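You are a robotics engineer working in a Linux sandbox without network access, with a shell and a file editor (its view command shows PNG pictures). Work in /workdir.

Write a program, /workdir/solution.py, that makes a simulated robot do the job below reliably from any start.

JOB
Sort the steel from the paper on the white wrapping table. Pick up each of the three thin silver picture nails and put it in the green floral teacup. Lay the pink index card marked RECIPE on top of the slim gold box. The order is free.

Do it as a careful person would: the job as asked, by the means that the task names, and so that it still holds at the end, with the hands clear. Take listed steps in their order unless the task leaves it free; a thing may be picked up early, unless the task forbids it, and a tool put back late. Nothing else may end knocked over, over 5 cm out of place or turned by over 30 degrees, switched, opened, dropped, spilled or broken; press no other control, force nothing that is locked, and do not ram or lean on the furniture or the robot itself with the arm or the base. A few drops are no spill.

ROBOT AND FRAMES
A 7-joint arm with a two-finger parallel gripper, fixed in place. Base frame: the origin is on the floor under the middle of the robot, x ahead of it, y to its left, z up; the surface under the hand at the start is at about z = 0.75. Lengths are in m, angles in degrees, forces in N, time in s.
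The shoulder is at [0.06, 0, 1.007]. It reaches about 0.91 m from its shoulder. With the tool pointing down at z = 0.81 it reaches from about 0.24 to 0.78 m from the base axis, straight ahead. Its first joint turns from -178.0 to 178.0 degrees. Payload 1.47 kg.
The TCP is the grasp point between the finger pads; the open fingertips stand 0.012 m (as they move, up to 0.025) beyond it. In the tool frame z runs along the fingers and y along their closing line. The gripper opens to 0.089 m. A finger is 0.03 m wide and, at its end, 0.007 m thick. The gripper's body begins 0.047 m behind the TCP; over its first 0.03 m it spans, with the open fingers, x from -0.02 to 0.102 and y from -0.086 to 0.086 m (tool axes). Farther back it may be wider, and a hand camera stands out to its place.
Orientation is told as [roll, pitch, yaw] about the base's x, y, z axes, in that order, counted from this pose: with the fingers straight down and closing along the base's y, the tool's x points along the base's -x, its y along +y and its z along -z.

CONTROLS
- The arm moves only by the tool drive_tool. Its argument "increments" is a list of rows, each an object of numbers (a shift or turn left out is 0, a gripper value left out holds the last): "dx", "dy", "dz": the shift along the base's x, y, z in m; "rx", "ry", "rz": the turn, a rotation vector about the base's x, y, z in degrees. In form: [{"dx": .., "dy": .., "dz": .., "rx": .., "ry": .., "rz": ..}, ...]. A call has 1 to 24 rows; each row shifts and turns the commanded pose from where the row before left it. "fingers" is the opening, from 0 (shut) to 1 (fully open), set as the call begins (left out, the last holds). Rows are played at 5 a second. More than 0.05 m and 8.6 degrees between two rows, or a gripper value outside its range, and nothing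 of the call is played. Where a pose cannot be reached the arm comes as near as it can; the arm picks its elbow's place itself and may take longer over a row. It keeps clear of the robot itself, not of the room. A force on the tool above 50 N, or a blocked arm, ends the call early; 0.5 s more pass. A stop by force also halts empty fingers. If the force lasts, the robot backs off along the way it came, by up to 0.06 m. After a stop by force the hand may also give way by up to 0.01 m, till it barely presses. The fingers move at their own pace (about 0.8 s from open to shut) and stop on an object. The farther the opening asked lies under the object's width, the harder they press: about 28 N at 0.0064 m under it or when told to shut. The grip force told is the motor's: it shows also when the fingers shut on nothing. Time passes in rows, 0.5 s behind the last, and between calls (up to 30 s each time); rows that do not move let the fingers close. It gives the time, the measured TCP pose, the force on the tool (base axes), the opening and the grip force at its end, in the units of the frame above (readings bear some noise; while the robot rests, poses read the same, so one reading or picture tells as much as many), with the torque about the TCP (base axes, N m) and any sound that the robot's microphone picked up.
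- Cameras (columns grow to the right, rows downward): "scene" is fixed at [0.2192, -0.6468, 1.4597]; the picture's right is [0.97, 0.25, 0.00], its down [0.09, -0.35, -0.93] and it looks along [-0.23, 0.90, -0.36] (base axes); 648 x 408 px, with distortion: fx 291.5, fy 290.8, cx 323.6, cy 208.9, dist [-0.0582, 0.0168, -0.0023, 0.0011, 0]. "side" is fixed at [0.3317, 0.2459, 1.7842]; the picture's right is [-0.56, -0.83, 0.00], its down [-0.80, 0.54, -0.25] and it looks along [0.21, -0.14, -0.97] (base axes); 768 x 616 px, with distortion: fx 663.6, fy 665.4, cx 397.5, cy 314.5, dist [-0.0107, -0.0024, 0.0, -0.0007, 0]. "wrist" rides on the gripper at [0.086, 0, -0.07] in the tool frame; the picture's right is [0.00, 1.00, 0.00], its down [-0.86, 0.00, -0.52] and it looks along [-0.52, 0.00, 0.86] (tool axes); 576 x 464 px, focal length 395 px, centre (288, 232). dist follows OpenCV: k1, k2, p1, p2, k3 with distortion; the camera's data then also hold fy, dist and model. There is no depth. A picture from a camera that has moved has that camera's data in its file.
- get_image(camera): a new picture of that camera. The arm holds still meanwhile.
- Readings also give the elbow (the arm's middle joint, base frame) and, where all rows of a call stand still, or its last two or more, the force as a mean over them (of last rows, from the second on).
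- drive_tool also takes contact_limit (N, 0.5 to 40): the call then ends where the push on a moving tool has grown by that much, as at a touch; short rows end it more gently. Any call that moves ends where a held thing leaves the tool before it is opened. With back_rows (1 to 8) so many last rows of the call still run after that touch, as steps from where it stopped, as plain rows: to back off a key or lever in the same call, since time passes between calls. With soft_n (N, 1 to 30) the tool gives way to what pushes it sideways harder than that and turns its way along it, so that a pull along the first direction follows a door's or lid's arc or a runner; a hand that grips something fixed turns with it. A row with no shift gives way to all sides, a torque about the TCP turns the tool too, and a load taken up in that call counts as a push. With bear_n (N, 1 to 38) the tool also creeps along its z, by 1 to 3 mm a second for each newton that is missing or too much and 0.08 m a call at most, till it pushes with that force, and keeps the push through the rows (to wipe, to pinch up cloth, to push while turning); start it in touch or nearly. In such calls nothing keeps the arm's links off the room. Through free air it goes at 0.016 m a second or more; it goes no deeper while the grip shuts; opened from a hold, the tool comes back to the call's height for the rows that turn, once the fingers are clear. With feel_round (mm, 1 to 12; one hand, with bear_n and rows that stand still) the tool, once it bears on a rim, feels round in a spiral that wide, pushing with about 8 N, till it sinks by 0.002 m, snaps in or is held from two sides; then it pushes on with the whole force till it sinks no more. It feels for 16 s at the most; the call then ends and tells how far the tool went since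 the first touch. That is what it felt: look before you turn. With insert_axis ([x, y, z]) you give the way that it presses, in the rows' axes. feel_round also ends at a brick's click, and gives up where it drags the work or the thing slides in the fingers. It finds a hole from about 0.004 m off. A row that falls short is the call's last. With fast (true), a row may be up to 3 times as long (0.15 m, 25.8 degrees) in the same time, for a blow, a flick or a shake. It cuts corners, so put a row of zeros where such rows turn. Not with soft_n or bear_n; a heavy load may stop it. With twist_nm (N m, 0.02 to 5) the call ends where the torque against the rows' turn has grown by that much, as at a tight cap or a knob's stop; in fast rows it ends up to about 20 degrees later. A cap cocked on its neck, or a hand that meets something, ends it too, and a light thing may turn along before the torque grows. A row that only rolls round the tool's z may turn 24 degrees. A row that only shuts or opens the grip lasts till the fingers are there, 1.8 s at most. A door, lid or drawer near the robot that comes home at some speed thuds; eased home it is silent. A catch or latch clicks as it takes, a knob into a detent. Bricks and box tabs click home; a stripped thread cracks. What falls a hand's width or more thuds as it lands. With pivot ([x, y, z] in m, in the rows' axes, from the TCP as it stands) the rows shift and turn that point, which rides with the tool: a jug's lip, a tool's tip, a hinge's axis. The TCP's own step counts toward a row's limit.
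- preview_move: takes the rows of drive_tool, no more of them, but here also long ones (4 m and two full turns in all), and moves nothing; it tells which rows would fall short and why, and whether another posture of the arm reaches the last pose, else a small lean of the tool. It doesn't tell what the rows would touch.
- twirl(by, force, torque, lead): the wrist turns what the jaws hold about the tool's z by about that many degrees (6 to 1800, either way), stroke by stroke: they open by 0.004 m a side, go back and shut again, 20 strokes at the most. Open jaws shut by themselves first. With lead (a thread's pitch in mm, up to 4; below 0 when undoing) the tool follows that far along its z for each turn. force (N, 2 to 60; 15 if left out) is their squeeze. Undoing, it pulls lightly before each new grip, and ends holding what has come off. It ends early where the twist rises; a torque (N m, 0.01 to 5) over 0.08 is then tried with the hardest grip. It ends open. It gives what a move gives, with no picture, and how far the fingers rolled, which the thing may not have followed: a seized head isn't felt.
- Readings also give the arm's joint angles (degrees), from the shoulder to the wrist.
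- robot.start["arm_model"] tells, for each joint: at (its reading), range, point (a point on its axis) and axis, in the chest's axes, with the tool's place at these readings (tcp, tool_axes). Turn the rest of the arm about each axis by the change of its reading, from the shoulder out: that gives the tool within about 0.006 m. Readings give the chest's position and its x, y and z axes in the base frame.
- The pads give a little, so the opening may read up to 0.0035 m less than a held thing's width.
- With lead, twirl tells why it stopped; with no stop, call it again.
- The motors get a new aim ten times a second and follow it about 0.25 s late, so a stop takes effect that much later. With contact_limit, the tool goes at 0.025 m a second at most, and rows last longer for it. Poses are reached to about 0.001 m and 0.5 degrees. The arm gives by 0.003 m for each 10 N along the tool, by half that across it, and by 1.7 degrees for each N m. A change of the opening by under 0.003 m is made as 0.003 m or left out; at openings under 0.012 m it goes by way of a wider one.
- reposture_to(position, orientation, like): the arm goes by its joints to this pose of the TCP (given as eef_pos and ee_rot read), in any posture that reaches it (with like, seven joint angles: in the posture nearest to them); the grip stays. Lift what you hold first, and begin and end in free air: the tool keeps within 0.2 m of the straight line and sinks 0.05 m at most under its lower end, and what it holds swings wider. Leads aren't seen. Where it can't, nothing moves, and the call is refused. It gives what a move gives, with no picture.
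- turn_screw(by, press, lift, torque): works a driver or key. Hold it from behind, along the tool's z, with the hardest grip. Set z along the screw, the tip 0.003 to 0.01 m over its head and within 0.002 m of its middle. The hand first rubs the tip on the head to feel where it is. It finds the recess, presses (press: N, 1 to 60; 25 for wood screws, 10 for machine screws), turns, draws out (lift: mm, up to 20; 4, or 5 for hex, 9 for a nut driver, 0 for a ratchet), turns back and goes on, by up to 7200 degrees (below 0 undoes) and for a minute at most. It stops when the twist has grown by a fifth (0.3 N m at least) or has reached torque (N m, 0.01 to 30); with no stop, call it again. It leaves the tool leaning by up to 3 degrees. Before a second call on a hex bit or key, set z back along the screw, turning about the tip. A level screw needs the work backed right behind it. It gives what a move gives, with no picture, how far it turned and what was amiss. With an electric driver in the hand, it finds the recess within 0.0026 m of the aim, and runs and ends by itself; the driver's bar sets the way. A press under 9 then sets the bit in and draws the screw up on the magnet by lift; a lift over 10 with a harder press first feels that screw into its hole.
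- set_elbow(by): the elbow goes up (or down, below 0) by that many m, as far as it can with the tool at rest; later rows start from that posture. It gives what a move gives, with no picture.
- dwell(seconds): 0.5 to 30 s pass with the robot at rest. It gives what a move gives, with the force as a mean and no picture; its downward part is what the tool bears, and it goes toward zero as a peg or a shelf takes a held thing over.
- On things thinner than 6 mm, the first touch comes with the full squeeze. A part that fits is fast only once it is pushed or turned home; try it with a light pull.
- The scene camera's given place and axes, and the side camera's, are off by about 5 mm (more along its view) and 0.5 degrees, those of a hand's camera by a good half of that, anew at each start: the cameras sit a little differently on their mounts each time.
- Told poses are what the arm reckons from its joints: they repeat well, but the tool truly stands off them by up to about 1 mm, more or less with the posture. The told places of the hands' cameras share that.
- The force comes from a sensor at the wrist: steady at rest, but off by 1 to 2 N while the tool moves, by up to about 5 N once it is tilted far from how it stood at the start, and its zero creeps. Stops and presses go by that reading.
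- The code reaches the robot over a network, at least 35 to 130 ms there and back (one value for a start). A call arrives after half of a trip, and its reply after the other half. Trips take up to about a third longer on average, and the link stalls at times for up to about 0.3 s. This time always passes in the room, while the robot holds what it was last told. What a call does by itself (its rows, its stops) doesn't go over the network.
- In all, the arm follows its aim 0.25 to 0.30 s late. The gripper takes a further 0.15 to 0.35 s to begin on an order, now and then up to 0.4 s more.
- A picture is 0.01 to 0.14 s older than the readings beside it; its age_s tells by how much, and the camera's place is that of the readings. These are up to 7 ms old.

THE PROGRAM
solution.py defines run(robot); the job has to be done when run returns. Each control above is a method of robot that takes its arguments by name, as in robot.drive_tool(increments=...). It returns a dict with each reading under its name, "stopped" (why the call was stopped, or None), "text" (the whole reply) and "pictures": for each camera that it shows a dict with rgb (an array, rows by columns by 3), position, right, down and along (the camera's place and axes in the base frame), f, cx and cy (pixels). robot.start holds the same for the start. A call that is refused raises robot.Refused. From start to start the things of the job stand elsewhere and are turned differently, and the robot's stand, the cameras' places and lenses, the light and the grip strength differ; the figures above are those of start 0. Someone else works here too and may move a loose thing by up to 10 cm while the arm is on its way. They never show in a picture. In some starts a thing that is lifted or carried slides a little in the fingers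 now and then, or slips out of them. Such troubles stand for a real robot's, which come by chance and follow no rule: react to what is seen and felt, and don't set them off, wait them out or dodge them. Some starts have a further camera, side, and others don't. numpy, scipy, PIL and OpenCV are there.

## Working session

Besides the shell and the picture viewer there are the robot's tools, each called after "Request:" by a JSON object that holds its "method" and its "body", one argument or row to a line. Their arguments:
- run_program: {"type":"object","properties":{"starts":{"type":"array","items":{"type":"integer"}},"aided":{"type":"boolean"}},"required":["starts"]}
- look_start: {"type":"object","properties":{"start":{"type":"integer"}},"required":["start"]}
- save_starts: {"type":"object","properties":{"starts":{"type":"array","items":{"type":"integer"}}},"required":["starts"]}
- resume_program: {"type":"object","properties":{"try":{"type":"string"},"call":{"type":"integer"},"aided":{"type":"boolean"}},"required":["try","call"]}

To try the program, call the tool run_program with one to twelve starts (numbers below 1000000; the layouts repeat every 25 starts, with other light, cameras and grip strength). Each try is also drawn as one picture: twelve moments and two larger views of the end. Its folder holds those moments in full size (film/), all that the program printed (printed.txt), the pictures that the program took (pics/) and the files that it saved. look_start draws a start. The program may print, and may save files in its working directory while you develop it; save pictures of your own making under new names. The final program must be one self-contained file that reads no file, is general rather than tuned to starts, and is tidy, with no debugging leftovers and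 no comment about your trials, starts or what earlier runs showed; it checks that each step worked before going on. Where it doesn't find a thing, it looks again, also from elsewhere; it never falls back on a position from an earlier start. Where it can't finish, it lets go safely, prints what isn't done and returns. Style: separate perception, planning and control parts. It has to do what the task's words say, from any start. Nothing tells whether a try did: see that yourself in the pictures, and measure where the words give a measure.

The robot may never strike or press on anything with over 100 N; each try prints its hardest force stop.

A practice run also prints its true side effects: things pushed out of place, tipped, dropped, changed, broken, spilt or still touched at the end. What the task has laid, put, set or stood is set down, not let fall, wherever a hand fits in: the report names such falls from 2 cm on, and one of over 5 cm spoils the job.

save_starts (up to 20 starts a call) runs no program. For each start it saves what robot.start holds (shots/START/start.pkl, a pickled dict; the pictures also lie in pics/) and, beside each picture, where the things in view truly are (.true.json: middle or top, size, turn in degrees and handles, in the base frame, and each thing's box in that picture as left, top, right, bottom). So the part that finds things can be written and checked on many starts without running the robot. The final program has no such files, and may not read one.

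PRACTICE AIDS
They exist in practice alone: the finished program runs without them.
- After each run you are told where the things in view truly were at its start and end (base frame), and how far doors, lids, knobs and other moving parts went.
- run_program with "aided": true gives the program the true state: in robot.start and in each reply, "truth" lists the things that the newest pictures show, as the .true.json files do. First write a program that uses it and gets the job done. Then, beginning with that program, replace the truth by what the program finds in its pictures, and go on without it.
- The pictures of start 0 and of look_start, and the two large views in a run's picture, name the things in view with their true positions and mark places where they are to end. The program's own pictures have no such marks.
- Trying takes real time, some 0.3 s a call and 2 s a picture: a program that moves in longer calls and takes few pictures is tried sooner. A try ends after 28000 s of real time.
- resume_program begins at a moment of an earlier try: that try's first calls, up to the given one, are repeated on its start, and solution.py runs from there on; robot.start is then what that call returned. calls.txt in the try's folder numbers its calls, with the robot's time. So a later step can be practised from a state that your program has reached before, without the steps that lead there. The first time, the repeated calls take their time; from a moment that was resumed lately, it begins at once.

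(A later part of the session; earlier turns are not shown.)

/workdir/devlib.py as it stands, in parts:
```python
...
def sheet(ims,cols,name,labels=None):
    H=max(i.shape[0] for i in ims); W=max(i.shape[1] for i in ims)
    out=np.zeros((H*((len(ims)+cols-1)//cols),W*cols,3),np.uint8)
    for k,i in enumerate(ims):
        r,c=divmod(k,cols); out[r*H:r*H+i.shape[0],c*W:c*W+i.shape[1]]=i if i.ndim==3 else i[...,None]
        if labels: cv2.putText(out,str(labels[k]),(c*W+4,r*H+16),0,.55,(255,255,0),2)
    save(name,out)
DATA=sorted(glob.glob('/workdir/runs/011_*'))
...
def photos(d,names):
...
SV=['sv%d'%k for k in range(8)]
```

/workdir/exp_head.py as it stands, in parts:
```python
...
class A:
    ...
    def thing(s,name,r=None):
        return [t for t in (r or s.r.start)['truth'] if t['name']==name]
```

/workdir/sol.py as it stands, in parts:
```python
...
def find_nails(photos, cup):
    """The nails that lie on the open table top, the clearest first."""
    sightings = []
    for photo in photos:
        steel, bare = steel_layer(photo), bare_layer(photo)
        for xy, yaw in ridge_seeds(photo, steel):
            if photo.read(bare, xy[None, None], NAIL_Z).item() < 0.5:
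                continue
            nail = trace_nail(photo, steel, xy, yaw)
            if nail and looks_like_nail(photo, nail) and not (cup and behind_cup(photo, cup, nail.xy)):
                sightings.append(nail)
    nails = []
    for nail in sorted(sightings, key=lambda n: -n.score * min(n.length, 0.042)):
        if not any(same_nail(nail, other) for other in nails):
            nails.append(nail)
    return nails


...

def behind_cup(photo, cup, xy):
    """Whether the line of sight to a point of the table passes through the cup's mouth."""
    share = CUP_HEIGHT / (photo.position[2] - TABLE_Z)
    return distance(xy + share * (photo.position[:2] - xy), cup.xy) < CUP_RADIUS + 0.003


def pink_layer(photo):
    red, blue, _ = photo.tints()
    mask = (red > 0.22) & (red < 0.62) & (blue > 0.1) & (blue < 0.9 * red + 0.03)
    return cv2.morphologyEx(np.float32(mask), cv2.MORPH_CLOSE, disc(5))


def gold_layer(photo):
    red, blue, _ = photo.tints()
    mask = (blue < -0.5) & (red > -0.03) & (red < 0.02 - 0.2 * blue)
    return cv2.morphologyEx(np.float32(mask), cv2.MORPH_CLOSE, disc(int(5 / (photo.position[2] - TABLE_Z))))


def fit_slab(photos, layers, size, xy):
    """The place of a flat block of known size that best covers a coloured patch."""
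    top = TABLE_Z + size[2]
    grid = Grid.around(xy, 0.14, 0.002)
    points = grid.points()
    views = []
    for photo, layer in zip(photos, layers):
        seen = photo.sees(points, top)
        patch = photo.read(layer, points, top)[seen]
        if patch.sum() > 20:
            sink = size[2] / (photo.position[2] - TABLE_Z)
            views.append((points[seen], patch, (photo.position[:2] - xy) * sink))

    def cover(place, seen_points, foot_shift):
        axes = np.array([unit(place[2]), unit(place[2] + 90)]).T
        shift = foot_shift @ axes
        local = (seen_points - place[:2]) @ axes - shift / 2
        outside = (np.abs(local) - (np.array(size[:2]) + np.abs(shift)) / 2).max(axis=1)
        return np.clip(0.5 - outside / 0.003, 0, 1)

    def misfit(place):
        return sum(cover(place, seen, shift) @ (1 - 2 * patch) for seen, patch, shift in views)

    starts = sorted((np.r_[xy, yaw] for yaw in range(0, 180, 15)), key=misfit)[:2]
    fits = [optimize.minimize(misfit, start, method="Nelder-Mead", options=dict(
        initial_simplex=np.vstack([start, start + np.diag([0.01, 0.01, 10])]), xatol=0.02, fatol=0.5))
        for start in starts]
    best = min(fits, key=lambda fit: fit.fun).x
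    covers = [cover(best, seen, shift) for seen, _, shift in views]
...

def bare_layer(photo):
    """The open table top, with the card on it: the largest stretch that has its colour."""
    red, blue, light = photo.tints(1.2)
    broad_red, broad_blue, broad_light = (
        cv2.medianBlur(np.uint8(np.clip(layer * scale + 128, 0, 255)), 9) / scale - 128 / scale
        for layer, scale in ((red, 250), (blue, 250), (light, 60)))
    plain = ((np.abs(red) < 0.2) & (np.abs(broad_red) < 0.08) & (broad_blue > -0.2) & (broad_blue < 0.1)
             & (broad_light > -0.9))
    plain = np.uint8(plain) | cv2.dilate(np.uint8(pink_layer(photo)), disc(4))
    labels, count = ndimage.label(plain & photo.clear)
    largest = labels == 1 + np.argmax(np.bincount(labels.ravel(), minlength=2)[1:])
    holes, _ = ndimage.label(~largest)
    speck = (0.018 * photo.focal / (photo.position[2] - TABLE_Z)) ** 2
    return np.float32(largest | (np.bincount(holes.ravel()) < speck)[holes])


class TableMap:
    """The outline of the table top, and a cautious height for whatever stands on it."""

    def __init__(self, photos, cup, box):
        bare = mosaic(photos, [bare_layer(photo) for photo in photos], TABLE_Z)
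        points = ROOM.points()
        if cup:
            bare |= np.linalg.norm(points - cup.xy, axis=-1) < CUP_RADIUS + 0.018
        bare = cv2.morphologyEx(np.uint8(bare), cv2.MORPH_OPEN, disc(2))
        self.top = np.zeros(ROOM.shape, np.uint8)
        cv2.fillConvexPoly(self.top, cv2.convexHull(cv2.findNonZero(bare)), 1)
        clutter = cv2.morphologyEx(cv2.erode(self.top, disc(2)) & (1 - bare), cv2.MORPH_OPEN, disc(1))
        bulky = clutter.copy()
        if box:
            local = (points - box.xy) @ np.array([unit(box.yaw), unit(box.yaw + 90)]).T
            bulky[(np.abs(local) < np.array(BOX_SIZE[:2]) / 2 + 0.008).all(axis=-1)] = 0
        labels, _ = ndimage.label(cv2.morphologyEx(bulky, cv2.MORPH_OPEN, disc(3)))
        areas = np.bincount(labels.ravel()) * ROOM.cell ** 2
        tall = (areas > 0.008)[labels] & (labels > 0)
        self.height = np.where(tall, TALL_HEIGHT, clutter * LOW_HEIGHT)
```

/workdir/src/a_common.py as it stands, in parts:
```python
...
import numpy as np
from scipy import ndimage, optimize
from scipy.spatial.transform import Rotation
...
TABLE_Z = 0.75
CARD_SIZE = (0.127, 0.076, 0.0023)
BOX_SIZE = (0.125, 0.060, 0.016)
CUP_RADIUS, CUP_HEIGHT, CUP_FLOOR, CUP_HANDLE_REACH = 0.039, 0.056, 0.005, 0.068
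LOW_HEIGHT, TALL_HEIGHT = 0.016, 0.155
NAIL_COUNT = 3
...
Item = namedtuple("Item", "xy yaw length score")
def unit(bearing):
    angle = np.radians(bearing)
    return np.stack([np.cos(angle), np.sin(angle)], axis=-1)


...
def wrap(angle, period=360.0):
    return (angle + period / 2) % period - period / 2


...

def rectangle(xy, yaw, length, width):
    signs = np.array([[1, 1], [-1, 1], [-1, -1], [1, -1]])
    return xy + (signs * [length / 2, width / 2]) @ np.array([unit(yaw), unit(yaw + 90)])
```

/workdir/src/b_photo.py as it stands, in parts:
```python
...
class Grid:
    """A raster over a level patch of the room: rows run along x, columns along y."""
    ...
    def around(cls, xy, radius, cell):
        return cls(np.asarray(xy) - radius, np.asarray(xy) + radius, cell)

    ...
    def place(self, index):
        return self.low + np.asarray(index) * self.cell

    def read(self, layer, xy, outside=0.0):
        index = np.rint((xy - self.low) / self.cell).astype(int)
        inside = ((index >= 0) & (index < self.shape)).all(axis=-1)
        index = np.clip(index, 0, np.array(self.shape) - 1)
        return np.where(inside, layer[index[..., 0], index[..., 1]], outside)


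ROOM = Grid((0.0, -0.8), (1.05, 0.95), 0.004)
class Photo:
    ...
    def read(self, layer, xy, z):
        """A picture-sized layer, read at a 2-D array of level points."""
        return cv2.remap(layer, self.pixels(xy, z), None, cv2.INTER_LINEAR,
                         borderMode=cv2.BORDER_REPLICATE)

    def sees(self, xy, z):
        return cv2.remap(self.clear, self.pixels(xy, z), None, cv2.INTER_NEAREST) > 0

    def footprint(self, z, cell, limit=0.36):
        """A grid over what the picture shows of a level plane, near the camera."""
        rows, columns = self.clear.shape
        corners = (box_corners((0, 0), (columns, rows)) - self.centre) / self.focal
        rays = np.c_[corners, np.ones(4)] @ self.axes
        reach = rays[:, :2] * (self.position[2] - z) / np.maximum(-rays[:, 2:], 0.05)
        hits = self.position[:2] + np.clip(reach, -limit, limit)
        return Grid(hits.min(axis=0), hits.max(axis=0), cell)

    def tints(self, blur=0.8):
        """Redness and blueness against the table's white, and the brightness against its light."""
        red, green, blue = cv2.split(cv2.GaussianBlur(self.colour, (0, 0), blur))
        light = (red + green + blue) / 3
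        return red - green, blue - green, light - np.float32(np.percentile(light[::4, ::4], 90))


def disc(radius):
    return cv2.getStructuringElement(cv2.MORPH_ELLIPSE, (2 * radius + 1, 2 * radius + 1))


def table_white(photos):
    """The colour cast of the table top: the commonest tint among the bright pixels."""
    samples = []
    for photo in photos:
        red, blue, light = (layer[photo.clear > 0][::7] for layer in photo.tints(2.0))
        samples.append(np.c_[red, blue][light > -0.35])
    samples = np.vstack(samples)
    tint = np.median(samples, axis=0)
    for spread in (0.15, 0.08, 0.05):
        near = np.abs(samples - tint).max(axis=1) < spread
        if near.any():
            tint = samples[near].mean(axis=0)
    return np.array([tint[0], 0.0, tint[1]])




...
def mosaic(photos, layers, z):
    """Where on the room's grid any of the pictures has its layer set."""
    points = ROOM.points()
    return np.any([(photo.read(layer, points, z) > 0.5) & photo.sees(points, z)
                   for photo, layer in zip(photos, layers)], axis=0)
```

```bash
cd /workdir && cat exp_head.py exp_2.py exp_4.py; cat runs/006_start10/printed.txt | cut -c1-220 | tail -40
```

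```text
import numpy as np, cv2, pickle
from scipy.spatial.transform import Rotation as Rot
R0=np.diag([-1.,1,-1])
def rpy(r,p,y): return Rot.from_euler('xyz',[r,p,y],degrees=True).as_matrix()@R0
def torpy(R): return Rot.from_matrix(R@R0.T).as_euler('xyz',degrees=True)
class A:
    def __init__(s,robot): s.r=robot; s.last=robot.start; s.n=0
    @property
    def p(s): return np.array(s.last['eef_pos'])
    @property
    def R(s): return rpy(*s.last['ee_rot'])
    def show(s,tag=''):
        l=s.last; print(tag,'t',l['time'],l['eef_pos'],l['ee_rot'],'F',l['force'],'w',l['gripper_width'],l['grasp_force'],'q',np.round(l['joint angles']).astype(int).tolist(),(l['stopped'] or '')[:60])
    def go(s,p,R=None,fingers=None,step=.04,astep=8,tag='',**kw):
        R=s.R if R is None else R
        d=np.array(p)-s.p; w=Rot.from_matrix(R@s.R.T).as_rotvec(degrees=True)
        n=int(max(1,np.ceil(np.linalg.norm(d)/step),np.ceil(np.linalg.norm(w)/astep)))
        row=dict(zip(('dx','dy','dz','rx','ry','rz'),map(float,np.r_[d,w]/n)))
        while n>0:
            k=min(n,24); n-=k
            rows=[dict(row) for _ in range(k)]
            if fingers is not None: kw['fingers']=fingers
            s.last=s.r.drive_tool(increments=rows,**kw)
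            if s.last['stopped']: break
        s.show(tag+' ->'+str(np.round(p,4)))
        return s.last
    def grip(s,f):
        s.last=s.r.drive_tool(increments=[{'dx':0}],fingers=f); s.show('grip %.3f'%f)
    def pic(s,name,cams=('wrist',)):
        for c in cams:
            r=s.r.get_image(camera=c)
            r.update({k:s.last[k] for k in ('eef_pos','ee_rot','gripper_width')}); pickle.dump(r,open(f'{name}_{c}.pkl','wb'))
        return r
    def thing(s,name,r=None):
        return [t for t in (r or s.r.start)['truth'] if t['name']==name]
def down(h): return rpy(0,0,h+180)   # camera toward heading h
def run(robot):
    a=A(robot); K=Kin(robot.start)
    def T(name,cam='side'):
        r=robot.get_image(camera=cam); t=[t for t in r['truth'] if t['name']==name]
        print('   TRUE',[(x['centre'],x.get('yaw'),x.get('tilt'),x.get('foot_top_z')) for x in t]); return t[0] if t else None
    def rep(p,R,like):
        q,e=K.ik(np.array(p),R,np.radians(like),w3=.1)
        a.last=robot.reposture_to(position=list(map(float,p)),orientation=list(map(float,torpy(R))),like=list(np.degrees(q))); a.show('rep')
    c=a.thing('index card')[0]['centre']; box=np.array(a.thing('slim gold box')[0]['centre'])
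    S=robot.start['pictures']['scene']; print(S['position'],S['along'])
    p=[.38,.5,1.12]
    rep(p,down(90),[50,0,0,90,0,90,0]); a.pic('g90',('scene','side'))
    a.go(p,down(0)); a.pic('g0',('scene','side'))
    a.grip(0); a.pic('g0c',('scene','side'))
    a.go([c[0],c[1],.80],down(90),fingers=.6)
    a.go([c[0],c[1],.765],contact_limit=3,step=.005)
    T('index card')
    a.go(a.p,down(30),bear_n=5,tag='turn'); T('index card')
    a.go(a.p+[-.1,0,0],down(94),bear_n=5,step=.015,tag='drag'); t=T('index card')
    a.go(a.p+[.207-t['centre'][0],.02,0],down(94+180-t['yaw']%360),bear_n=5,step=.015,tag='drag'); t=T('index card')
    a.go(a.p+[0,0,.07]); a.pic('over'); t=T('index card')
    c=t['centre']
    a.go([.10,c[1],.85],level(0,45,1),fingers=.35)
    a.go([.08,c[1],.80],level(0,0,1))
    a.go([.08,c[1],.751],level(0,0,1)); a.pic('pre',('wrist','scene','side'))
    near=c[0]-.0635
    a.go([near,c[1],.751],level(0,0,1),contact_limit=3); a.pic('in',('wrist','scene'))
    a.grip(0); a.pic('shut',('wrist','scene')); T('index card')
    a.go(a.p+[0,0,.05]);a.pic('up',('wrist','scene')); T('index card')
    a.go([.35,.45,.88],level(-20,15,1)); T('index card')
    u=np.array([np.cos(np.radians(-54)),np.sin(np.radians(-54)),0])
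    far=box+u*.054; far[2]=.767
    R=level(-54,28,1); p=far-R[:,2]*.127
    a.go(p+[0,0,.04],R); T('index card'); a.pic('box0',('wrist','scene','side'))
    a.go(p+[0,0,.002],R,step=.01,contact_limit=3); T('index card'); a.pic('box1',('wrist','scene','side'))
    for f in (.3,.6,1):
        a.grip(f); T('index card'); a.pic('open%d'%(f*10),('wrist','scene'))
    a.go(a.p-u*.04,step=.01); T('index card'); T('slim gold box')
    a.go(a.p+[0,0,.1]); a.pic('end',('wrist','scene','side'))
def down(h): return rpy(0,0,h+180)   # camera toward heading h
def U(h): return np.array([np.cos(np.radians(h)),np.sin(np.radians(h)),0])
def run(robot):
    a=A(robot); K=Kin(robot.start)
    show=a.show; a.show=lambda *x:None
    def T():
        r=robot.get_image(camera='scene'); t=[t for t in r['truth'] if t['name']=='index card'][0]
        return np.array(t['centre'][:2]+[t['yaw']])
    def rep(p,R,like):
        q,e=K.ik(np.array(p),R,np.radians(like),w3=.1)
        a.last=robot.reposture_to(position=list(map(float,p)),orientation=list(map(float,torpy(R))),like=list(np.degrees(q)))
    rep([.38,.4,.9],down(180),[50,0,0,90,0,90,-90])
    def push(name,h,half,dist,turn,f,lift,step=.01):
        """push along heading h (near a card axis)"""
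        c=T(); h=c[2]+90*round((h-c[2])/90)
        hh=h if np.cos(np.radians(h-70))>-.5 else h+180
        p=np.r_[c[:2],.80]-U(h)*(half+.02); a.go(p,down(hh),fingers=f)
        a.go(a.p*[1,1,0]+[0,0,.765],down(hh),contact_limit=3,step=.005); z=a.p[2]
        a.last=robot.drive_tool(increments=[dict(dz=lift)])
        n=int(dist/step); rows=[]
        for k in range(n):
            d=U(h+turn*(k+.5)/n)*dist/n; rows.append(dict(dx=d[0],dy=d[1],rz=turn/n))
        p0=a.p; a.last=robot.drive_tool(increments=rows)
        c1=T(); print(name,'z',z,a.p[2],'hand',np.round(a.p-p0,3),'card',c,np.round(c1-c,3),'F',a.last['force'],a.last['stopped'])
        a.pic(name); a.go(a.p-U(h+turn)*.005); a.go(a.p+[0,0,.03])
    push('short',180,.0635,.07,0,.5,.0003)
    push('long',-90,.038,.08,0,.5,.0008)
    push('longturn',90,.038,.12,25,.5,.0005)
    push('longturn2',-90,.038,.12,-40,.5,.0005)
    push('fast',90,.038,.14,0,.5,.0005,step=.02)
    push('shut',-90,.038,.08,0,0.1,.0005)
[0.2219 0.6481 1.2985] [ 0.5164 -0.5099 -0.688 ]
rep t 2.6 [0.38, 0.5, 1.1211] [0.1, 0.1, -90.2] F [-0.8, -0.4, 1.1] T [0.03, -0.11, 0.01] w 0.0888 0.0 q [57.9, 30.1, -0.9, 50.4, 0.5, 99.4, -32.7] stop: None
 ->[0.38 0.5  1.12] t 6.0 [0.3799, 0.5003, 1.119] [-0.1, -0.1, -179.7] F [0.0, 0.0, -0.2] T [0.0, 0.01, 0.0] w 0.0888 0.1 q [64.0, 30.3, -12.0, 50.9, 6.2, 99.2, 54.3] stop: None
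grip 0.000 t 8.2 [0.3799, 0.5003, 1.1192] [-0.2, -0.1, -179.8] F [0.0, -0.2, 0.0] T [0.03, 0.0, 0.01] w 0.0 22.5 q [64.0, 30.2, -12.0, 50.9, 6.2, 99.2, 54.4] stop: None
 ->[0.407 0.432 0.8  ] t 11.7 [0.4071, 0.4318, 0.7996] [0.2, -0.3, -89.7] F [-0.2, 0.1, 0.0] T [-0.02, -0.03, 0.01] w 0.0536 0.1 q [49.9, 28.4, 1.5, 107.8, -1.5, 43.9, -38.0] stop: None
 ->[0.407 0.432 0.765] t 13.7 [0.4077, 0.4314, 0.7747] [0.2, -0.2, -89.8] F [-0.1, -0.2, 1.1] T [0.0, -0.01, 0.01] w 0.0536 0.0 q [49.7, 31.1, 1.7, 108.2, -1.7, 40.8, -37.8] stop: stopped in row 7: the force on the tool 
   TRUE [([0.407, 0.432, 0.751], 176.0, 0, [0.75, 0.752])]
turn ->[0.4077 0.4314 0.7747] t 16.0 [0.4087, 0.4321, 0.7744] [0.0, 0.5, -150.1] F [1.7, -0.1, 5.0] T [-0.06, 0.05, 0.06] w 0.054 0.8 q [59.4, 31.4, -8.9, 108.4, 6.9, 40.2, 16.7] stop: None
   TRUE [([0.406, 0.435, 0.751], 171.0, 0, [0.75, 0.752])]
drag ->[0.3087 0.4321 0.7744] t 19.1 [0.3084, 0.4324, 0.7744] [0.0, -0.2, -86.3] F [2.0, 0.8, 4.9] T [0.01, -0.06, -0.02] w 0.0536 1.3 q [54.5, 23.1, 5.6, 121.8, -3.9, 35.5, -30.8] stop: None
   TRUE [([0.336, 0.445, 0.751], -156.0, 0, [0.75, 0.752])]
drag ->[0.1794 0.4524 0.7744] t 21.6 [0.1791, 0.4513, 0.774] [0.3, -0.2, -109.7] F [1.7, 1.2, 4.7] T [-0.06, -0.21, 0.04] w 0.054 1.3 q [69.4, 18.5, 5.7, 129.1, -4.0, 32.8, 8.0] stop: None
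   TRUE [([0.237, 0.448, 0.751], -171.0, 0, [0.75, 0.752])]
 ->[0.1791 0.4513 0.844 ] t 22.9 [0.1784, 0.4511, 0.8429] [-0.1, 0.1, -109.7] F [0.0, 0.6, 0.4] T [-0.09, -0.01, 0.01] w 0.0536 0.1 q [67.9, 9.5, 7.4, 127.6, -1.6, 42.9, 6.1] stop: None
   TRUE [([0.237, 0.448, 0.751], -171.0, 0, [0.75, 0.752])]
 ->[0.1   0.448 0.85 ] t 25.2 [0.1013, 0.4488, 0.8502] [45.2, 0.0, -90.2] F [0.1, 1.0, 0.0] T [-0.11, 0.03, -0.1] w 0.0312 0.0 q [91.8, 15.8, 12.5, 124.3, -52.5, 66.8, 47.9] stop: None
 ->[0.08  0.448 0.8  ] t 27.4 [0.079, 0.4484, 0.7996] [90.0, 0.2, -89.7] F [-0.4, 2.1, 0.5] T [0.0, 0.09, -0.34] w 0.0312 0.0 q [106.8, 52.8, 13.7, 102.9, -70.9, 109.5, 70.8] stop: None
 ->[0.08  0.448 0.751] t 28.5 [0.0807, 0.4479, 0.751] [89.7, -0.2, -90.4] F [-0.5, 2.2, 0.4] T [-0.01, 0.07, -0.34] w 0.0312 0.0 q [106.0, 60.9, 14.3, 97.5, -71.8, 109.3, 73.2] stop: None
 ->[0.1735 0.448  0.751 ] t 32.9 [0.1578, 0.4476, 0.7507] [90.0, 0.2, -90.3] F [-1.3, 2.1, 0.9] T [0.0, 0.08, -0.29] w 0.0312 0.1 q [99.9, 57.1, 10.4, 105.4, -77.2, 102.8, 74.9] stop: stopped in row 3: the force on the t
grip 0.000 t 34.5 [0.158, 0.4475, 0.7509] [90.0, 0.1, -90.3] F [-0.2, 1.9, 1.6] T [-0.05, 0.04, -0.32] w 0.0023 24.6 q [99.9, 57.1, 10.4, 105.4, -77.2, 102.9, 74.8] stop: None
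   TRUE [([0.237, 0.448, 0.753], -171.0, 2, [0.75, 0.757])]
 ->[0.158  0.4475 0.8009] t 36.2 [0.1579, 0.4473, 0.8009] [90.1, 0.0, -90.1] F [-0.2, 2.2, 0.5] T [0.0, 0.09, -0.36] w 0.0023 24.1 q [99.4, 48.8, 11.2, 110.7, -76.8, 103.7, 71.8] stop: None
   TRUE [([0.237, 0.448, 0.803], -171.0, 2, [0.799, 0.808])]
 ->[0.35 0.45 0.88] t 38.4 [0.35, 0.4514, 0.8799] [75.1, 0.1, -109.8] F [-0.9, 1.7, -0.2] T [-0.08, -0.03, -0.2] w 0.0023 24.9 q [77.7, 35.0, 5.7, 105.8, -73.3, 88.3, 52.5] stop: None
   TRUE [([0.423, 0.426, 0.863], 170.0, 13, [0.846, 0.879])]
 ->[0.7108 0.19   0.8666] t 41.5 [0.7112, 0.1898, 0.8671] [62.0, 0.0, -143.9] F [-0.1, 1.2, 0.0] T [-0.08, -0.01, -0.1] w 0.0023 23.8 q [38.6, 48.7, -8.6, 78.7, -62.9, 67.6, 31.0] stop: None
   TRUE [([0.754, 0.132, 0.833], 137.0, 26, [0.802, 0.864])]
 ->[0.7108 0.19   0.8286] t 44.2 [0.711, 0.1894, 0.829] [62.0, 0.0, -144.0] F [-0.3, 1.2, 0.1] T [-0.07, 0.0, -0.09] w 0.0023 24.1 q [38.6, 52.8, -8.9, 77.8, -63.4, 66.1, 34.0] stop: None
   TRUE [([0.753, 0.132, 0.795], 137.0, 26, [0.764, 0.826])]
grip 0.300 t 46.1 [0.7109, 0.1893, 0.8288] [62.0, 0.0, -144.5] F [-0.1, 1.2, -0.1] T [-0.1, 0.0, -0.13] w 0.0268 0.0 q [38.6, 53.1, -8.8, 77.2, -63.0, 66.7, 33.9] stop: None
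   TRUE [([0.753, 0.132, 0.786], 136.0, 21, [0.761, 0.811])]
grip 0.600 t 47.8 [0.7108, 0.1893, 0.8288] [62.0, 0.0, -144.5] F [0.0, 1.1, -0.1] T [-0.09, 0.01, -0.13] w 0.0528 0.0 q [38.6, 53.1, -8.8, 77.2, -63.0, 66.7, 33.9] stop: None
   TRUE [([0.752, 0.133, 0.78], 135.0, 14, [0.762, 0.798])]
grip 1.000 t 49.6 [0.7108, 0.1893, 0.8288] [62.0, 0.0, -144.5] F [0.0, 1.1, -0.1] T [-0.1, 0.0, -0.13] w 0.0888 0.0 q [38.6, 53.1, -8.8, 77.2, -63.0, 66.7, 33.9] stop: None
   TRUE [([0.751, 0.134, 0.767], 135.0, 0, [0.766, 0.769])]
 ->[0.6873 0.2217 0.8288] t 51.5 [0.6875, 0.2219, 0.8284] [62.0, 0.0, -144.4] F [0.1, 0.9, 0.1] T [-0.07, 0.02, -0.13] w 0.0888 0.0 q [41.8, 52.9, -7.7, 77.2, -61.7, 70.0, 35.1] stop: None
   TRUE [([0.751, 0.134, 0.767], 135.0, 0, [0.766, 0.769])]
   TRUE [([0.745, 0.143, 0.758], -54.0, 0, [0.75, 0.766])]
 ->[0.6875 0.2219 0.9284] t 53.2 [0.6869, 0.2217, 0.9281] [62.0, 0.0, -144.5] F [-0.2, 1.1, -0.5] T [-0.13, -0.05, -0.1] w 0.0888 0.0 q [42.3, 43.3, -7.7, 78.0, -60.2, 74.5, 27.1] stop: None
```

```bash
cd /workdir && grep -h SHORT runs/011_*/printed.txt | cut -c1-330 | head; grep -h "would fall\|reach" runs/011_*/printed.txt | cut -c1-700 | head -3; grep -h "stopped in" runs/0*/printed.txt | cut -c1-300| sed 's/.*stopped in/stopped in/' | sort | uniq -c | head; head -12 runs/010_start6/calls.txt | cut -c1-250; ls runs/011_start25/pics | head
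```

```text
SHORT [  0.764   0.208   0.88  -32.      0.      0.   ] [-2.2e-02 -0.0e+00 -1.0e-03  9.1e+00 -2.0e-01 -1.0e-01] [18.3, 70.1, -7.3, 21.4, 6.9, 88.9, 38.6] None
SHORT [  0.804   0.174   0.88  -61.      0.      0.   ] [-5.60e-02  1.70e-02 -0.00e+00  1.91e+01 -1.00e-01 -0.00e+00] [17.2, 68.9, -8.5, 23.7, 7.9, 87.7, 55.8] None
{'stopped': None, 'text': 'every row is in reach', 'every row is in reach': '', 'truth': [{'name': 'picture nail', 'centre': [0.514, 0.322, 0.752], 'size': [0.05, 0.004, 0.005], 'yaw': -107.0, 'tilt': 0, 'foot_top_z': [0.75, 0.755]}, {'name': 'floral teacup', 'centre': [0.601, 0.099, 0.778], 'size': [0.108, 0.08, 0.056], 'yaw': -157.0, 'tilt': 0, 'foot_top_z': [0.75, 0.806], 'handles': [[0.556, 0.08, 0.786]]}, {'name': 'picture nail', 'centre': [0.583, 0.01, 0.752], 'size': [0.042, 0.004, 0.005], 'yaw': -49.0, 'tilt': 0, 'foot_top_z': [0.75, 0.755]}, {'name': 'picture nail', 'centre': [0.44, 0.107, 0.752], 'size': [0.075, 0.004, 0.005], 'yaw': 141.0, 'tilt': 0, 'foot_top_z': [0.75, 0.755]}, 
{'stopped': None, 'text': 'would fall short: row 2, 3 (row 2: the arm is stretched; short by 0.169 m and 0.0 degrees; no clear posture reaches the last pose from here)', 'would fall short': 'row 2, 3 (row 2: the arm is stretched; short by 0.169 m and 0.0 degrees; no clear posture reaches the last pose from here)', 'truth': [{'name': 'picture nail', 'centre': [0.514, 0.322, 0.752], 'size': [0.05, 0.004, 0.005], 'yaw': -107.0, 'tilt': 0, 'foot_top_z': [0.75, 0.755]}, {'name': 'floral teacup', 'centre': [0.601, 0.099, 0.778], 'size': [0.108, 0.08, 0.056], 'yaw': -157.0, 'tilt': 0, 'foot_top_z': [0.75, 0.806], 'handles': [[0.556, 0.08, 0.786]]}, {'name': 'picture nail', 'centre': [0.583, 0.01, 0
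      1 stopped in row 10: the force on the tool changed by as much as was asked; the commanded pose now lies on th
      1 stopped in row 10: the force on the tool changed by as much as was asked; the commanded pose now lies on the row's line, as far along as the tool got
      1 stopped in row 3: the force on the tool changed by as much as was asked; the commanded pose now lies on the row's li
      1 stopped in row 3: the force on the tool changed by as much as was asked; the commanded pose now lies on the row's lin
      4 stopped in row 6: the force on the tool changed by as much a
      2 stopped in row 7: the force on the tool changed by as much a
      2 stopped in row 7: the force on the tool changed by as much as was asked; the commanded pose now lies on the ro
      1 stopped in row 7: the force on the tool changed by as much as was asked; the commanded pose now lies on the row's 
      1 stopped in row 7: the force on the tool changed by as much as was asked; the commanded pose now lies on the row's line, 
      3 stopped in row 7: the force on the tool changed by as much as was asked; the commanded pose now lies on the row's line, as far along as the tool got
1 3.1 s reposture_to
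2 4.5 s drive_tool
3 4.6 s get_image
4 6.3 s drive_tool
5 6.4 s get_image
6 8.0 s drive_tool
7 8.1 s get_image
8 10.0 s drive_tool
9 10.0 s get_image
10 12.7 s drive_tool
11 12.8 s get_image
12 14.8 s drive_tool
000_scene.json
000_scene.png
000_side.json
000_side.png
000_wrist.json
000_wrist.png
004_wrist.json
004_wrist.png
006_wrist.json
006_wrist.png
```

```bash
cd /workdir
python - <<'E'
s=open('src/d_things.py').read()
a=s.index("def bare_layer")
things,table=s[:a],s[a:]
things='''

def pink_layer(photo):
    red, blue, _ = photo.tints()
    mask = (red > 0.22) & (red < 0.62) & (blue > 0.1) & (blue < 0.9 * red + 0.03)
    return cv2.morphologyEx(np.float32(mask), cv2.MORPH_CLOSE, disc(5))


def gold_layer(photo):
    red, blue, _ = photo.tints()
    mask = (blue < -0.5) & (red > -0.03) & (red < 0.02 - 0.2 * blue)
    pattern = int(np.clip(photo.pixels_across(0.015), 4, 40))
    return cv2.morphologyEx(np.float32(mask), cv2.MORPH_CLOSE, disc(pattern))


def green_layer(photo):
    return np.clip(-photo.tints(0.6)[0], -0.02, 0.1)


def fit_slab(photos, layers, size, top, xy):
    """The place of a flat block of known size whose outline best matches a coloured patch."""
    grid = Grid.around(xy, 0.11, 0.002)
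    points = grid.points()
    views = []
    for photo, layer in zip(photos, layers):
        seen = photo.sees(points, top)
        patch = photo.read(layer, points, top)[seen]
        if patch.sum() > 20:
            foot_shift = (photo.position[:2] - xy) * size[2] / (photo.position[2] - top + size[2])
            views.append((points[seen], patch, foot_shift))

    def covers(place):
        axes = np.array([unit(place[2]), unit(place[2] + 90)]).T
        for seen_points, patch, foot_shift in views:
            shift = foot_shift @ axes
            local = (seen_points - place[:2]) @ axes - shift / 2
            outside = (np.abs(local) - (np.array(size[:2]) + np.abs(shift)) / 2).max(axis=1)
            yield np.clip(0.5 - outside / 0.003, 0, 1), patch

    def misfit(place):
        return sum(cover @ (1 - 2 * patch) for cover, patch in covers(place))

    def descend(start):
        simplex = np.vstack([start, start + np.diag([0.01, 0.01, 10])])
        return optimize.minimize(misfit, start, method="Nelder-Mead",
                                 options=dict(initial_simplex=simplex, xatol=0.02, fatol=0.5))

    starts = sorted((np.r_[xy, yaw] for yaw in range(0, 180, 15)), key=misfit)[:2]
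    best = min(map(descend, starts), key=lambda fit: fit.fun).x
    both, either, outline = np.array([(cover @ patch, np.maximum(cover, patch).sum(), cover.sum())
                                      for cover, patch in covers(best)]).T
    shown = min(outline.max() * grid.cell ** 2 / (0.8 * size[0] * size[1]), 1.0)
    return Item(best[:2], wrap(best[2], 180), size[0], shown * both.sum() / either.sum())


def find_slab(photos, colour_layer, size, base):
    layers = [colour_layer(photo) for photo in photos]
    top = base + size[2]
    patches = cv2.morphologyEx(np.uint8(mosaic(photos, layers, top)), cv2.MORPH_OPEN, disc(2))
    _, _, stats, centres = cv2.connectedComponentsWithStats(patches)
    shares = stats[1:, cv2.CC_STAT_AREA] * ROOM.cell ** 2 / (size[0] * size[1])
    fits = [fit_slab(photos, layers, size, top, ROOM.place(centre[::-1]))
            for centre, share in zip(centres[1:], shares) if 0.3 < share < 2.0]
    return max((fit for fit in fits if fit.score > 0.5), key=lambda fit: fit.score, default=None)


def find_card(photos, base=TABLE_Z):
    return find_slab(photos, pink_layer, CARD_SIZE, base)


def find_box(photos):
    return find_slab(photos, gold_layer, BOX_SIZE, TABLE_Z)


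def find_cup(photos):
    """The cup by the thin green ring of its rim. Its yaw is the handle's bearing, if seen."""
    return max(filter(None, map(find_rim, photos)), key=lambda cup: cup.score, default=None)


def find_rim(photo):
    green = green_layer(photo)
    grid = photo.footprint(RIM_Z, 0.001, limit=0.3)
    points = grid.points()
    seen = np.float32(photo.sees(points, RIM_Z))
    flat = photo.read(green, points, RIM_Z) * seen
    radii = np.hypot(*(np.indices((103, 103)) - 51)) * grid.cell

    def ring_mean(radius):
        kernel = np.float32(np.exp(-((radii - radius) / 0.0015) ** 2))
        total, share = (cv2.filter2D(layer, -1, kernel / kernel.sum(), borderType=cv2.BORDER_CONSTANT)
                        for layer in (flat, seen))
        return total / np.maximum(share, 0.6)

    beside = np.maximum(ring_mean(CUP_RADIUS - 0.006), ring_mean(CUP_RADIUS + 0.009))
    response = ring_mean(CUP_RADIUS) - beside
    peak = np.unravel_index(np.argmax(response), response.shape)
    if response[peak] < 0.024:
        return None
    xy, bearings = grid.place(peak), np.arange(0, 360, 5.0)
    spokes = xy + np.linspace(0.05, 0.058, 5)[:, None, None] * unit(bearings)
    handle = (photo.read(green, spokes, RIM_Z - 0.01) * photo.sees(spokes, RIM_Z - 0.01)).mean(axis=0)
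    whole = photo.sees(xy + CUP_RADIUS * unit(bearings)[None], RIM_Z).mean()
    yaw = bearings[np.argmax(handle)] if handle.max() > 0.05 else None
    return Item(xy, yaw, 2 * CUP_RADIUS, response[peak] * whole)


def rim_in_place(photo, cup):
    """Whether a close picture shows green where the cup's rim should be."""
    rim = cup.xy + CUP_RADIUS * unit(np.arange(0, 360, 5.0))[None]
    near_green = cv2.dilate(cv2.GaussianBlur(green_layer(photo), (0, 0), 1.5), disc(14))
    seen = photo.sees(rim, RIM_Z)
    return seen.sum() >= 10 and (photo.read(near_green, rim, RIM_Z)[seen] > 0.05).mean() > 0.6


def behind_cup(photo, cup, xy, margin):
    """Whether the line of sight to points of the table passes through the cup."""
    shares = np.array([0.3, 0.65, 1.0]) * CUP_HEIGHT / (photo.position[2] - TABLE_Z)
    crossings = [xy + share * (photo.position[:2] - xy) for share in shares]
    return (np.linalg.norm(crossings - cup.xy, axis=-1).T < np.array([0.03, 0.036, 0.04]) + margin).T.any(axis=0)
'''
table=table[:table.index("class TableMap")].replace("speck = (0.018 * photo.focal / (photo.position[2] - TABLE_Z)) ** 2","speck = photo.pixels_across(0.018) ** 2")+'''def floor_layer(photo):
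    """The orange-brown of the floor, which the flat tags on the table share."""
    red, blue, _ = photo.tints(1.2)
    return cv2.morphologyEx(np.float32((red > 0.12) & (blue < -0.25)), cv2.MORPH_OPEN, disc(5))


def find_edge(photos):
    """The table's near edge to the left of the robot; its yaw points into the table."""
    grid = Grid((0.05, 0.3), (0.4, 0.66), 0.002)
    points, marks = grid.points(), []
    for photo in photos:
        bare = (photo.read(bare_layer(photo), points, TABLE_Z) > 0.5)
        seen = photo.sees(points, TABLE_Z)
        windows = np.lib.stride_tricks.sliding_window_view(np.where(seen, bare, 2), 24, axis=0)
        steps = np.argwhere((windows == np.repeat([0, 1], 12)).all(axis=-1))
        marks.extend(grid.place(steps + [11.5, 0]))
    if len(marks) < 30:
        return None
    x, y = np.array(marks).T
    slope = stats.theilslopes(x, y)[0]
    middle = np.array([np.median(x - slope * (y - y.mean())), y.mean()])
    return Item(middle, -np.degrees(np.arctan(slope)), np.ptp(y), len(marks))


def signed_distance(mask):
    inside, outside = (cv2.distanceTransform(np.uint8(m), cv2.DIST_L2, 5) for m in (mask, ~mask))
    return np.clip(np.where(mask, 0.5 - inside, outside - 0.5) * ROOM.cell, -1, 1)


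class TableMap:
    """How far each spot is from the things on the table: flat ones, the cup and tall ones."""

    def __init__(self, photos, edge, cup, box):
        self.edge = edge
        points = ROOM.points()
        on_top = self.inset(points) > 0.012
        bare, covered, bulky = (np.zeros(ROOM.shape, bool) for _ in range(3))
        for photo in photos:
            seen = photo.sees(points, TABLE_Z) & on_top
            if cup:
                hidden = seen & behind_cup(photo, cup, points, 0.012)
                covered |= hidden
                seen &= ~hidden
            plain, brown = (photo.read(layer(photo), points, TABLE_Z) > 0.5
                            for layer in (bare_layer, floor_layer))
            bare |= seen & plain
            bulky |= seen & opened(~plain & ~brown, 2)
        flat = opened(on_top & ~bare & (bulky | ~covered), 1)
        if box:
            bulky &= slab_distance(points, box, BOX_SIZE) > 0.015
        labels, _ = ndimage.label(cv2.morphologyEx(np.uint8(opened(bulky, 2)), cv2.MORPH_CLOSE, disc(7)))
        large = np.bincount(labels.ravel()) * ROOM.cell ** 2 > 0.016
        tall = ndimage.binary_fill_holes(large[labels] & (labels > 0))
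        self.to_flat, self.to_tall = signed_distance(flat | tall), signed_distance(tall)
        self.to_cup = np.ones(ROOM.shape)
        if cup:
            self.set_cup(cup)

    def set_cup(self, cup):
        offset = ROOM.points() - cup.xy
        if cup.yaw is None:
            self.to_cup = np.linalg.norm(offset, axis=-1) - CUP_HANDLE_REACH
        else:
            on_handle = np.clip(offset @ unit(cup.yaw), 0, CUP_HANDLE_REACH - 0.005)[..., None] * unit(cup.yaw)
            self.to_cup = np.minimum(np.linalg.norm(offset, axis=-1) - CUP_RADIUS - 0.002,
                                     np.linalg.norm(offset - on_handle, axis=-1) - 0.006)

    def inset(self, xy):
        """How far points lie inside the near edge."""
        return (xy - self.edge.xy) @ unit(self.edge.yaw)

    def clearance(self, points, with_cup=True):
        """How far points of the room are from the nearest thing."""
        layers = [(self.to_flat, FLAT_HEIGHT), (self.to_tall, TALL_HEIGHT), (self.to_cup, CUP_HEIGHT)]
        return np.min([np.maximum(ROOM.read(layer, points[..., :2], 1.0), points[..., 2] - TABLE_Z - height)
                       for layer, height in layers[:2 + with_cup]], axis=0)
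'''
open('src/d_things.py','w').write(things)
open('src/e_table.py','w').write('\n\n'+table)
s=open('src/c_nails.py').read()
s=s[:s.index("\n\ndef behind_cup")]
s=s.replace("behind_cup(photo, cup, nail.xy)","behind_cup(photo, cup, nail.xy, 0.003)").replace("            if nail and looks_like_nail","            if nail and nail.score > 0.026 and looks_like_nail")
open('src/c_nails.py','w').write(s)
s=open('src/b_photo.py').read()
s=s.replace('''    def footprint(self''','''    def pixels_across(self, length):
        return length * self.focal / (self.position[2] - TABLE_Z)

    def footprint(self''')
s=s.replace('''def table_white''','''def opened(mask, radius):
    """A mask without its parts that are thinner than a disc."""
    return cv2.morphologyEx(np.uint8(mask), cv2.MORPH_OPEN, disc(radius)) > 0


def table_white''')
open('src/b_photo.py','w').write(s)
s=open('src/a_common.py').read()
s=s.replace("LOW_HEIGHT, TALL_HEIGHT","FLAT_HEIGHT, TALL_HEIGHT").replace("import ndimage, optimize","import ndimage, optimize, stats")
s=s.replace("CUP_RADIUS, CUP_HEIGHT, CUP_FLOOR, CUP_HANDLE_REACH = 0.039, 0.056, 0.005, 0.068\n","CUP_RADIUS, CUP_HEIGHT, CUP_HANDLE_REACH = 0.039, 0.056, 0.068\nRIM_Z = TABLE_Z + CUP_HEIGHT\n")
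s=s[:s.index("def rectangle")]+'''def slab_distance(xy, slab, size):
    """How far points lie outside a slab's outline (below zero: inside)."""
    local = (xy - slab.xy) @ np.array([unit(slab.yaw), unit(slab.yaw + 90)]).T
    return (np.abs(local) - np.array(size[:2]) / 2).max(axis=-1)


'''
open('src/a_common.py','w').write(s)
s=open('src/d_things.py').read()
s=s.replace('''    patches = cv2.morphologyEx(np.uint8(mosaic(photos, layers, top)), cv2.MORPH_OPEN, disc(2))
    _, _, stats, centres = cv2.connectedComponentsWithStats(patches)
    shares = stats[1:, cv2.CC_STAT_AREA]''','''    patches = np.uint8(opened(mosaic(photos, layers, top), 2))
    _, _, measures, centres = cv2.connectedComponentsWithStats(patches)
    shares = measures[1:, cv2.CC_STAT_AREA]''')
s=s.replace('''    shares = np.array([0.3, 0.65, 1.0]) * CUP_HEIGHT / (photo.position[2] - TABLE_Z)
    crossings = [xy + share * (photo.position[:2] - xy) for share in shares]
    return (np.linalg.norm(crossings - cup.xy, axis=-1).T < np.array([0.03, 0.036, 0.04]) + margin).T.any(axis=0)
''','''    slant = (photo.position[:2] - xy) / (photo.position[2] - TABLE_Z)
    return np.any([np.linalg.norm(xy + height * slant - cup.xy, axis=-1) < radius + margin
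                   for height, radius in ((0.017, 0.03), (0.036, 0.036), (CUP_HEIGHT, 0.04))], axis=0)
''')
open('src/d_things.py','w').write(s)
E
./build.sh
cat >> devlib.py <<'E'
def rect(xy,yaw,L=.127,W=.076):
    import sol
    return xy+(np.array([[1,1],[-1,1],[-1,-1],[1,-1]])*[L/2,W/2])@np.array([sol.unit(yaw),sol.unit(yaw+90)])
def mapimg(m):
    import sol
    im=np.zeros(sol.ROOM.shape+(3,),np.uint8); im[m.inset(sol.ROOM.points())>0]=120; im[m.to_flat<0]=(220,220,100); im[m.to_tall<0]=(230,100,100); im[m.to_cup<0]=(80,220,80); return im
def ix(xy):
    import sol
    return tuple(int(round(v)) for v in ((np.array(xy[:2])-sol.ROOM.low)/sol.ROOM.cell)[::-1])
E
cat > t_all.py <<'E'
from devlib import *
import sol,time
np.set_printoptions(linewidth=200,precision=1,suppress=True)
ims=[];W=[]
for d in DATA:
    ps=photos(d,SV+['box','card','cup']); sv=ps[:8]
    T={}
    for p in sv:
        for t in p.truth: T[t['name'],t.get('size',[0])[0]]=t
    def tr(n): return [t for k,t in T.items() if k[0]==n]
    cup=sol.find_cup(sv); nails=sol.find_nails(sv,cup); card=sol.find_card(sv); box=sol.find_box(sv); e=sol.find_edge(sv); m=sol.TableMap(sv,e,cup,box)
    e2=sol.find_edge([ps[9]]); bx=tr('slim gold box')[0]['centre'][0]-.745
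    print(d[-2:],'n',len(nails),'card %.2f %.2f %.2f box %.2f %.2f'%(card.score,sol.find_card([ps[9]]).score,sol.find_card([ps[9]],.766).score,box.score,sol.find_box([ps[8]]).score),'edge %.4f %.1f %d'%(e.xy[0]-bx,e.yaw,e.score),e2 and '%.4f %.1f'%(e2.xy[0]-bx,e2.yaw),sol.rim_in_place(ps[10],cup))
    im=mapimg(m); cv2.polylines(im,[np.array([ix(q) for q in rect(card.xy,card.yaw)])],True,(255,0,255))
    for n in nails: cv2.circle(im,ix(n.xy),2,(0,0,255),-1)
    ims.append(cv2.resize(im[::-1,::-1],None,fx=1.3,fy=1.3)); W.append(dict(name=d[-2:],map=m,cup=cup,nails=nails,card=card,box=box))
pickle.dump(W,open('view/worlds.pkl','wb'))
sheet(ims,4,'view/a.png',[d[-2:] for d in DATA])
E
python t_all.py
```

```text
25 n 3 card 0.96 0.97 0.89 box 0.85 0.94 edge 0.1870 -0.0 262 0.1850 -0.0 True
26 n 3 card 0.96 0.97 0.88 box 0.87 0.94 edge 0.1850 -0.0 257 0.1870 -0.0 True
32 n 3 card 0.96 0.97 0.89 box 0.83 0.95 edge 0.1835 -0.4 253 None True
34 n 3 card 0.97 0.97 0.89 box 0.87 0.95 edge 0.1852 -0.4 258 None True
39 n 3 card 0.97 0.97 0.89 box 0.69 0.93 edge 0.1810 -0.0 182 0.1870 -0.0 True
43 n 3 card 0.96 0.97 0.89 box 0.87 0.95 edge 0.1830 -0.0 185 None True
44 n 3 card 0.96 0.97 0.89 box 0.86 0.94 edge 0.1850 -0.0 256 0.1870 -0.0 True
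45 n 3 card 0.96 0.97 0.89 box 0.77 0.92 edge 0.1810 -0.0 170 0.1830 -0.0 True
46 n 3 card 0.97 0.97 0.89 box 0.87 0.94 edge 0.1810 -0.0 170 0.1850 -0.0 True
48 n 3 card 0.97 0.97 0.89 box 0.88 0.95 edge 0.1830 -0.0 197 None True
```

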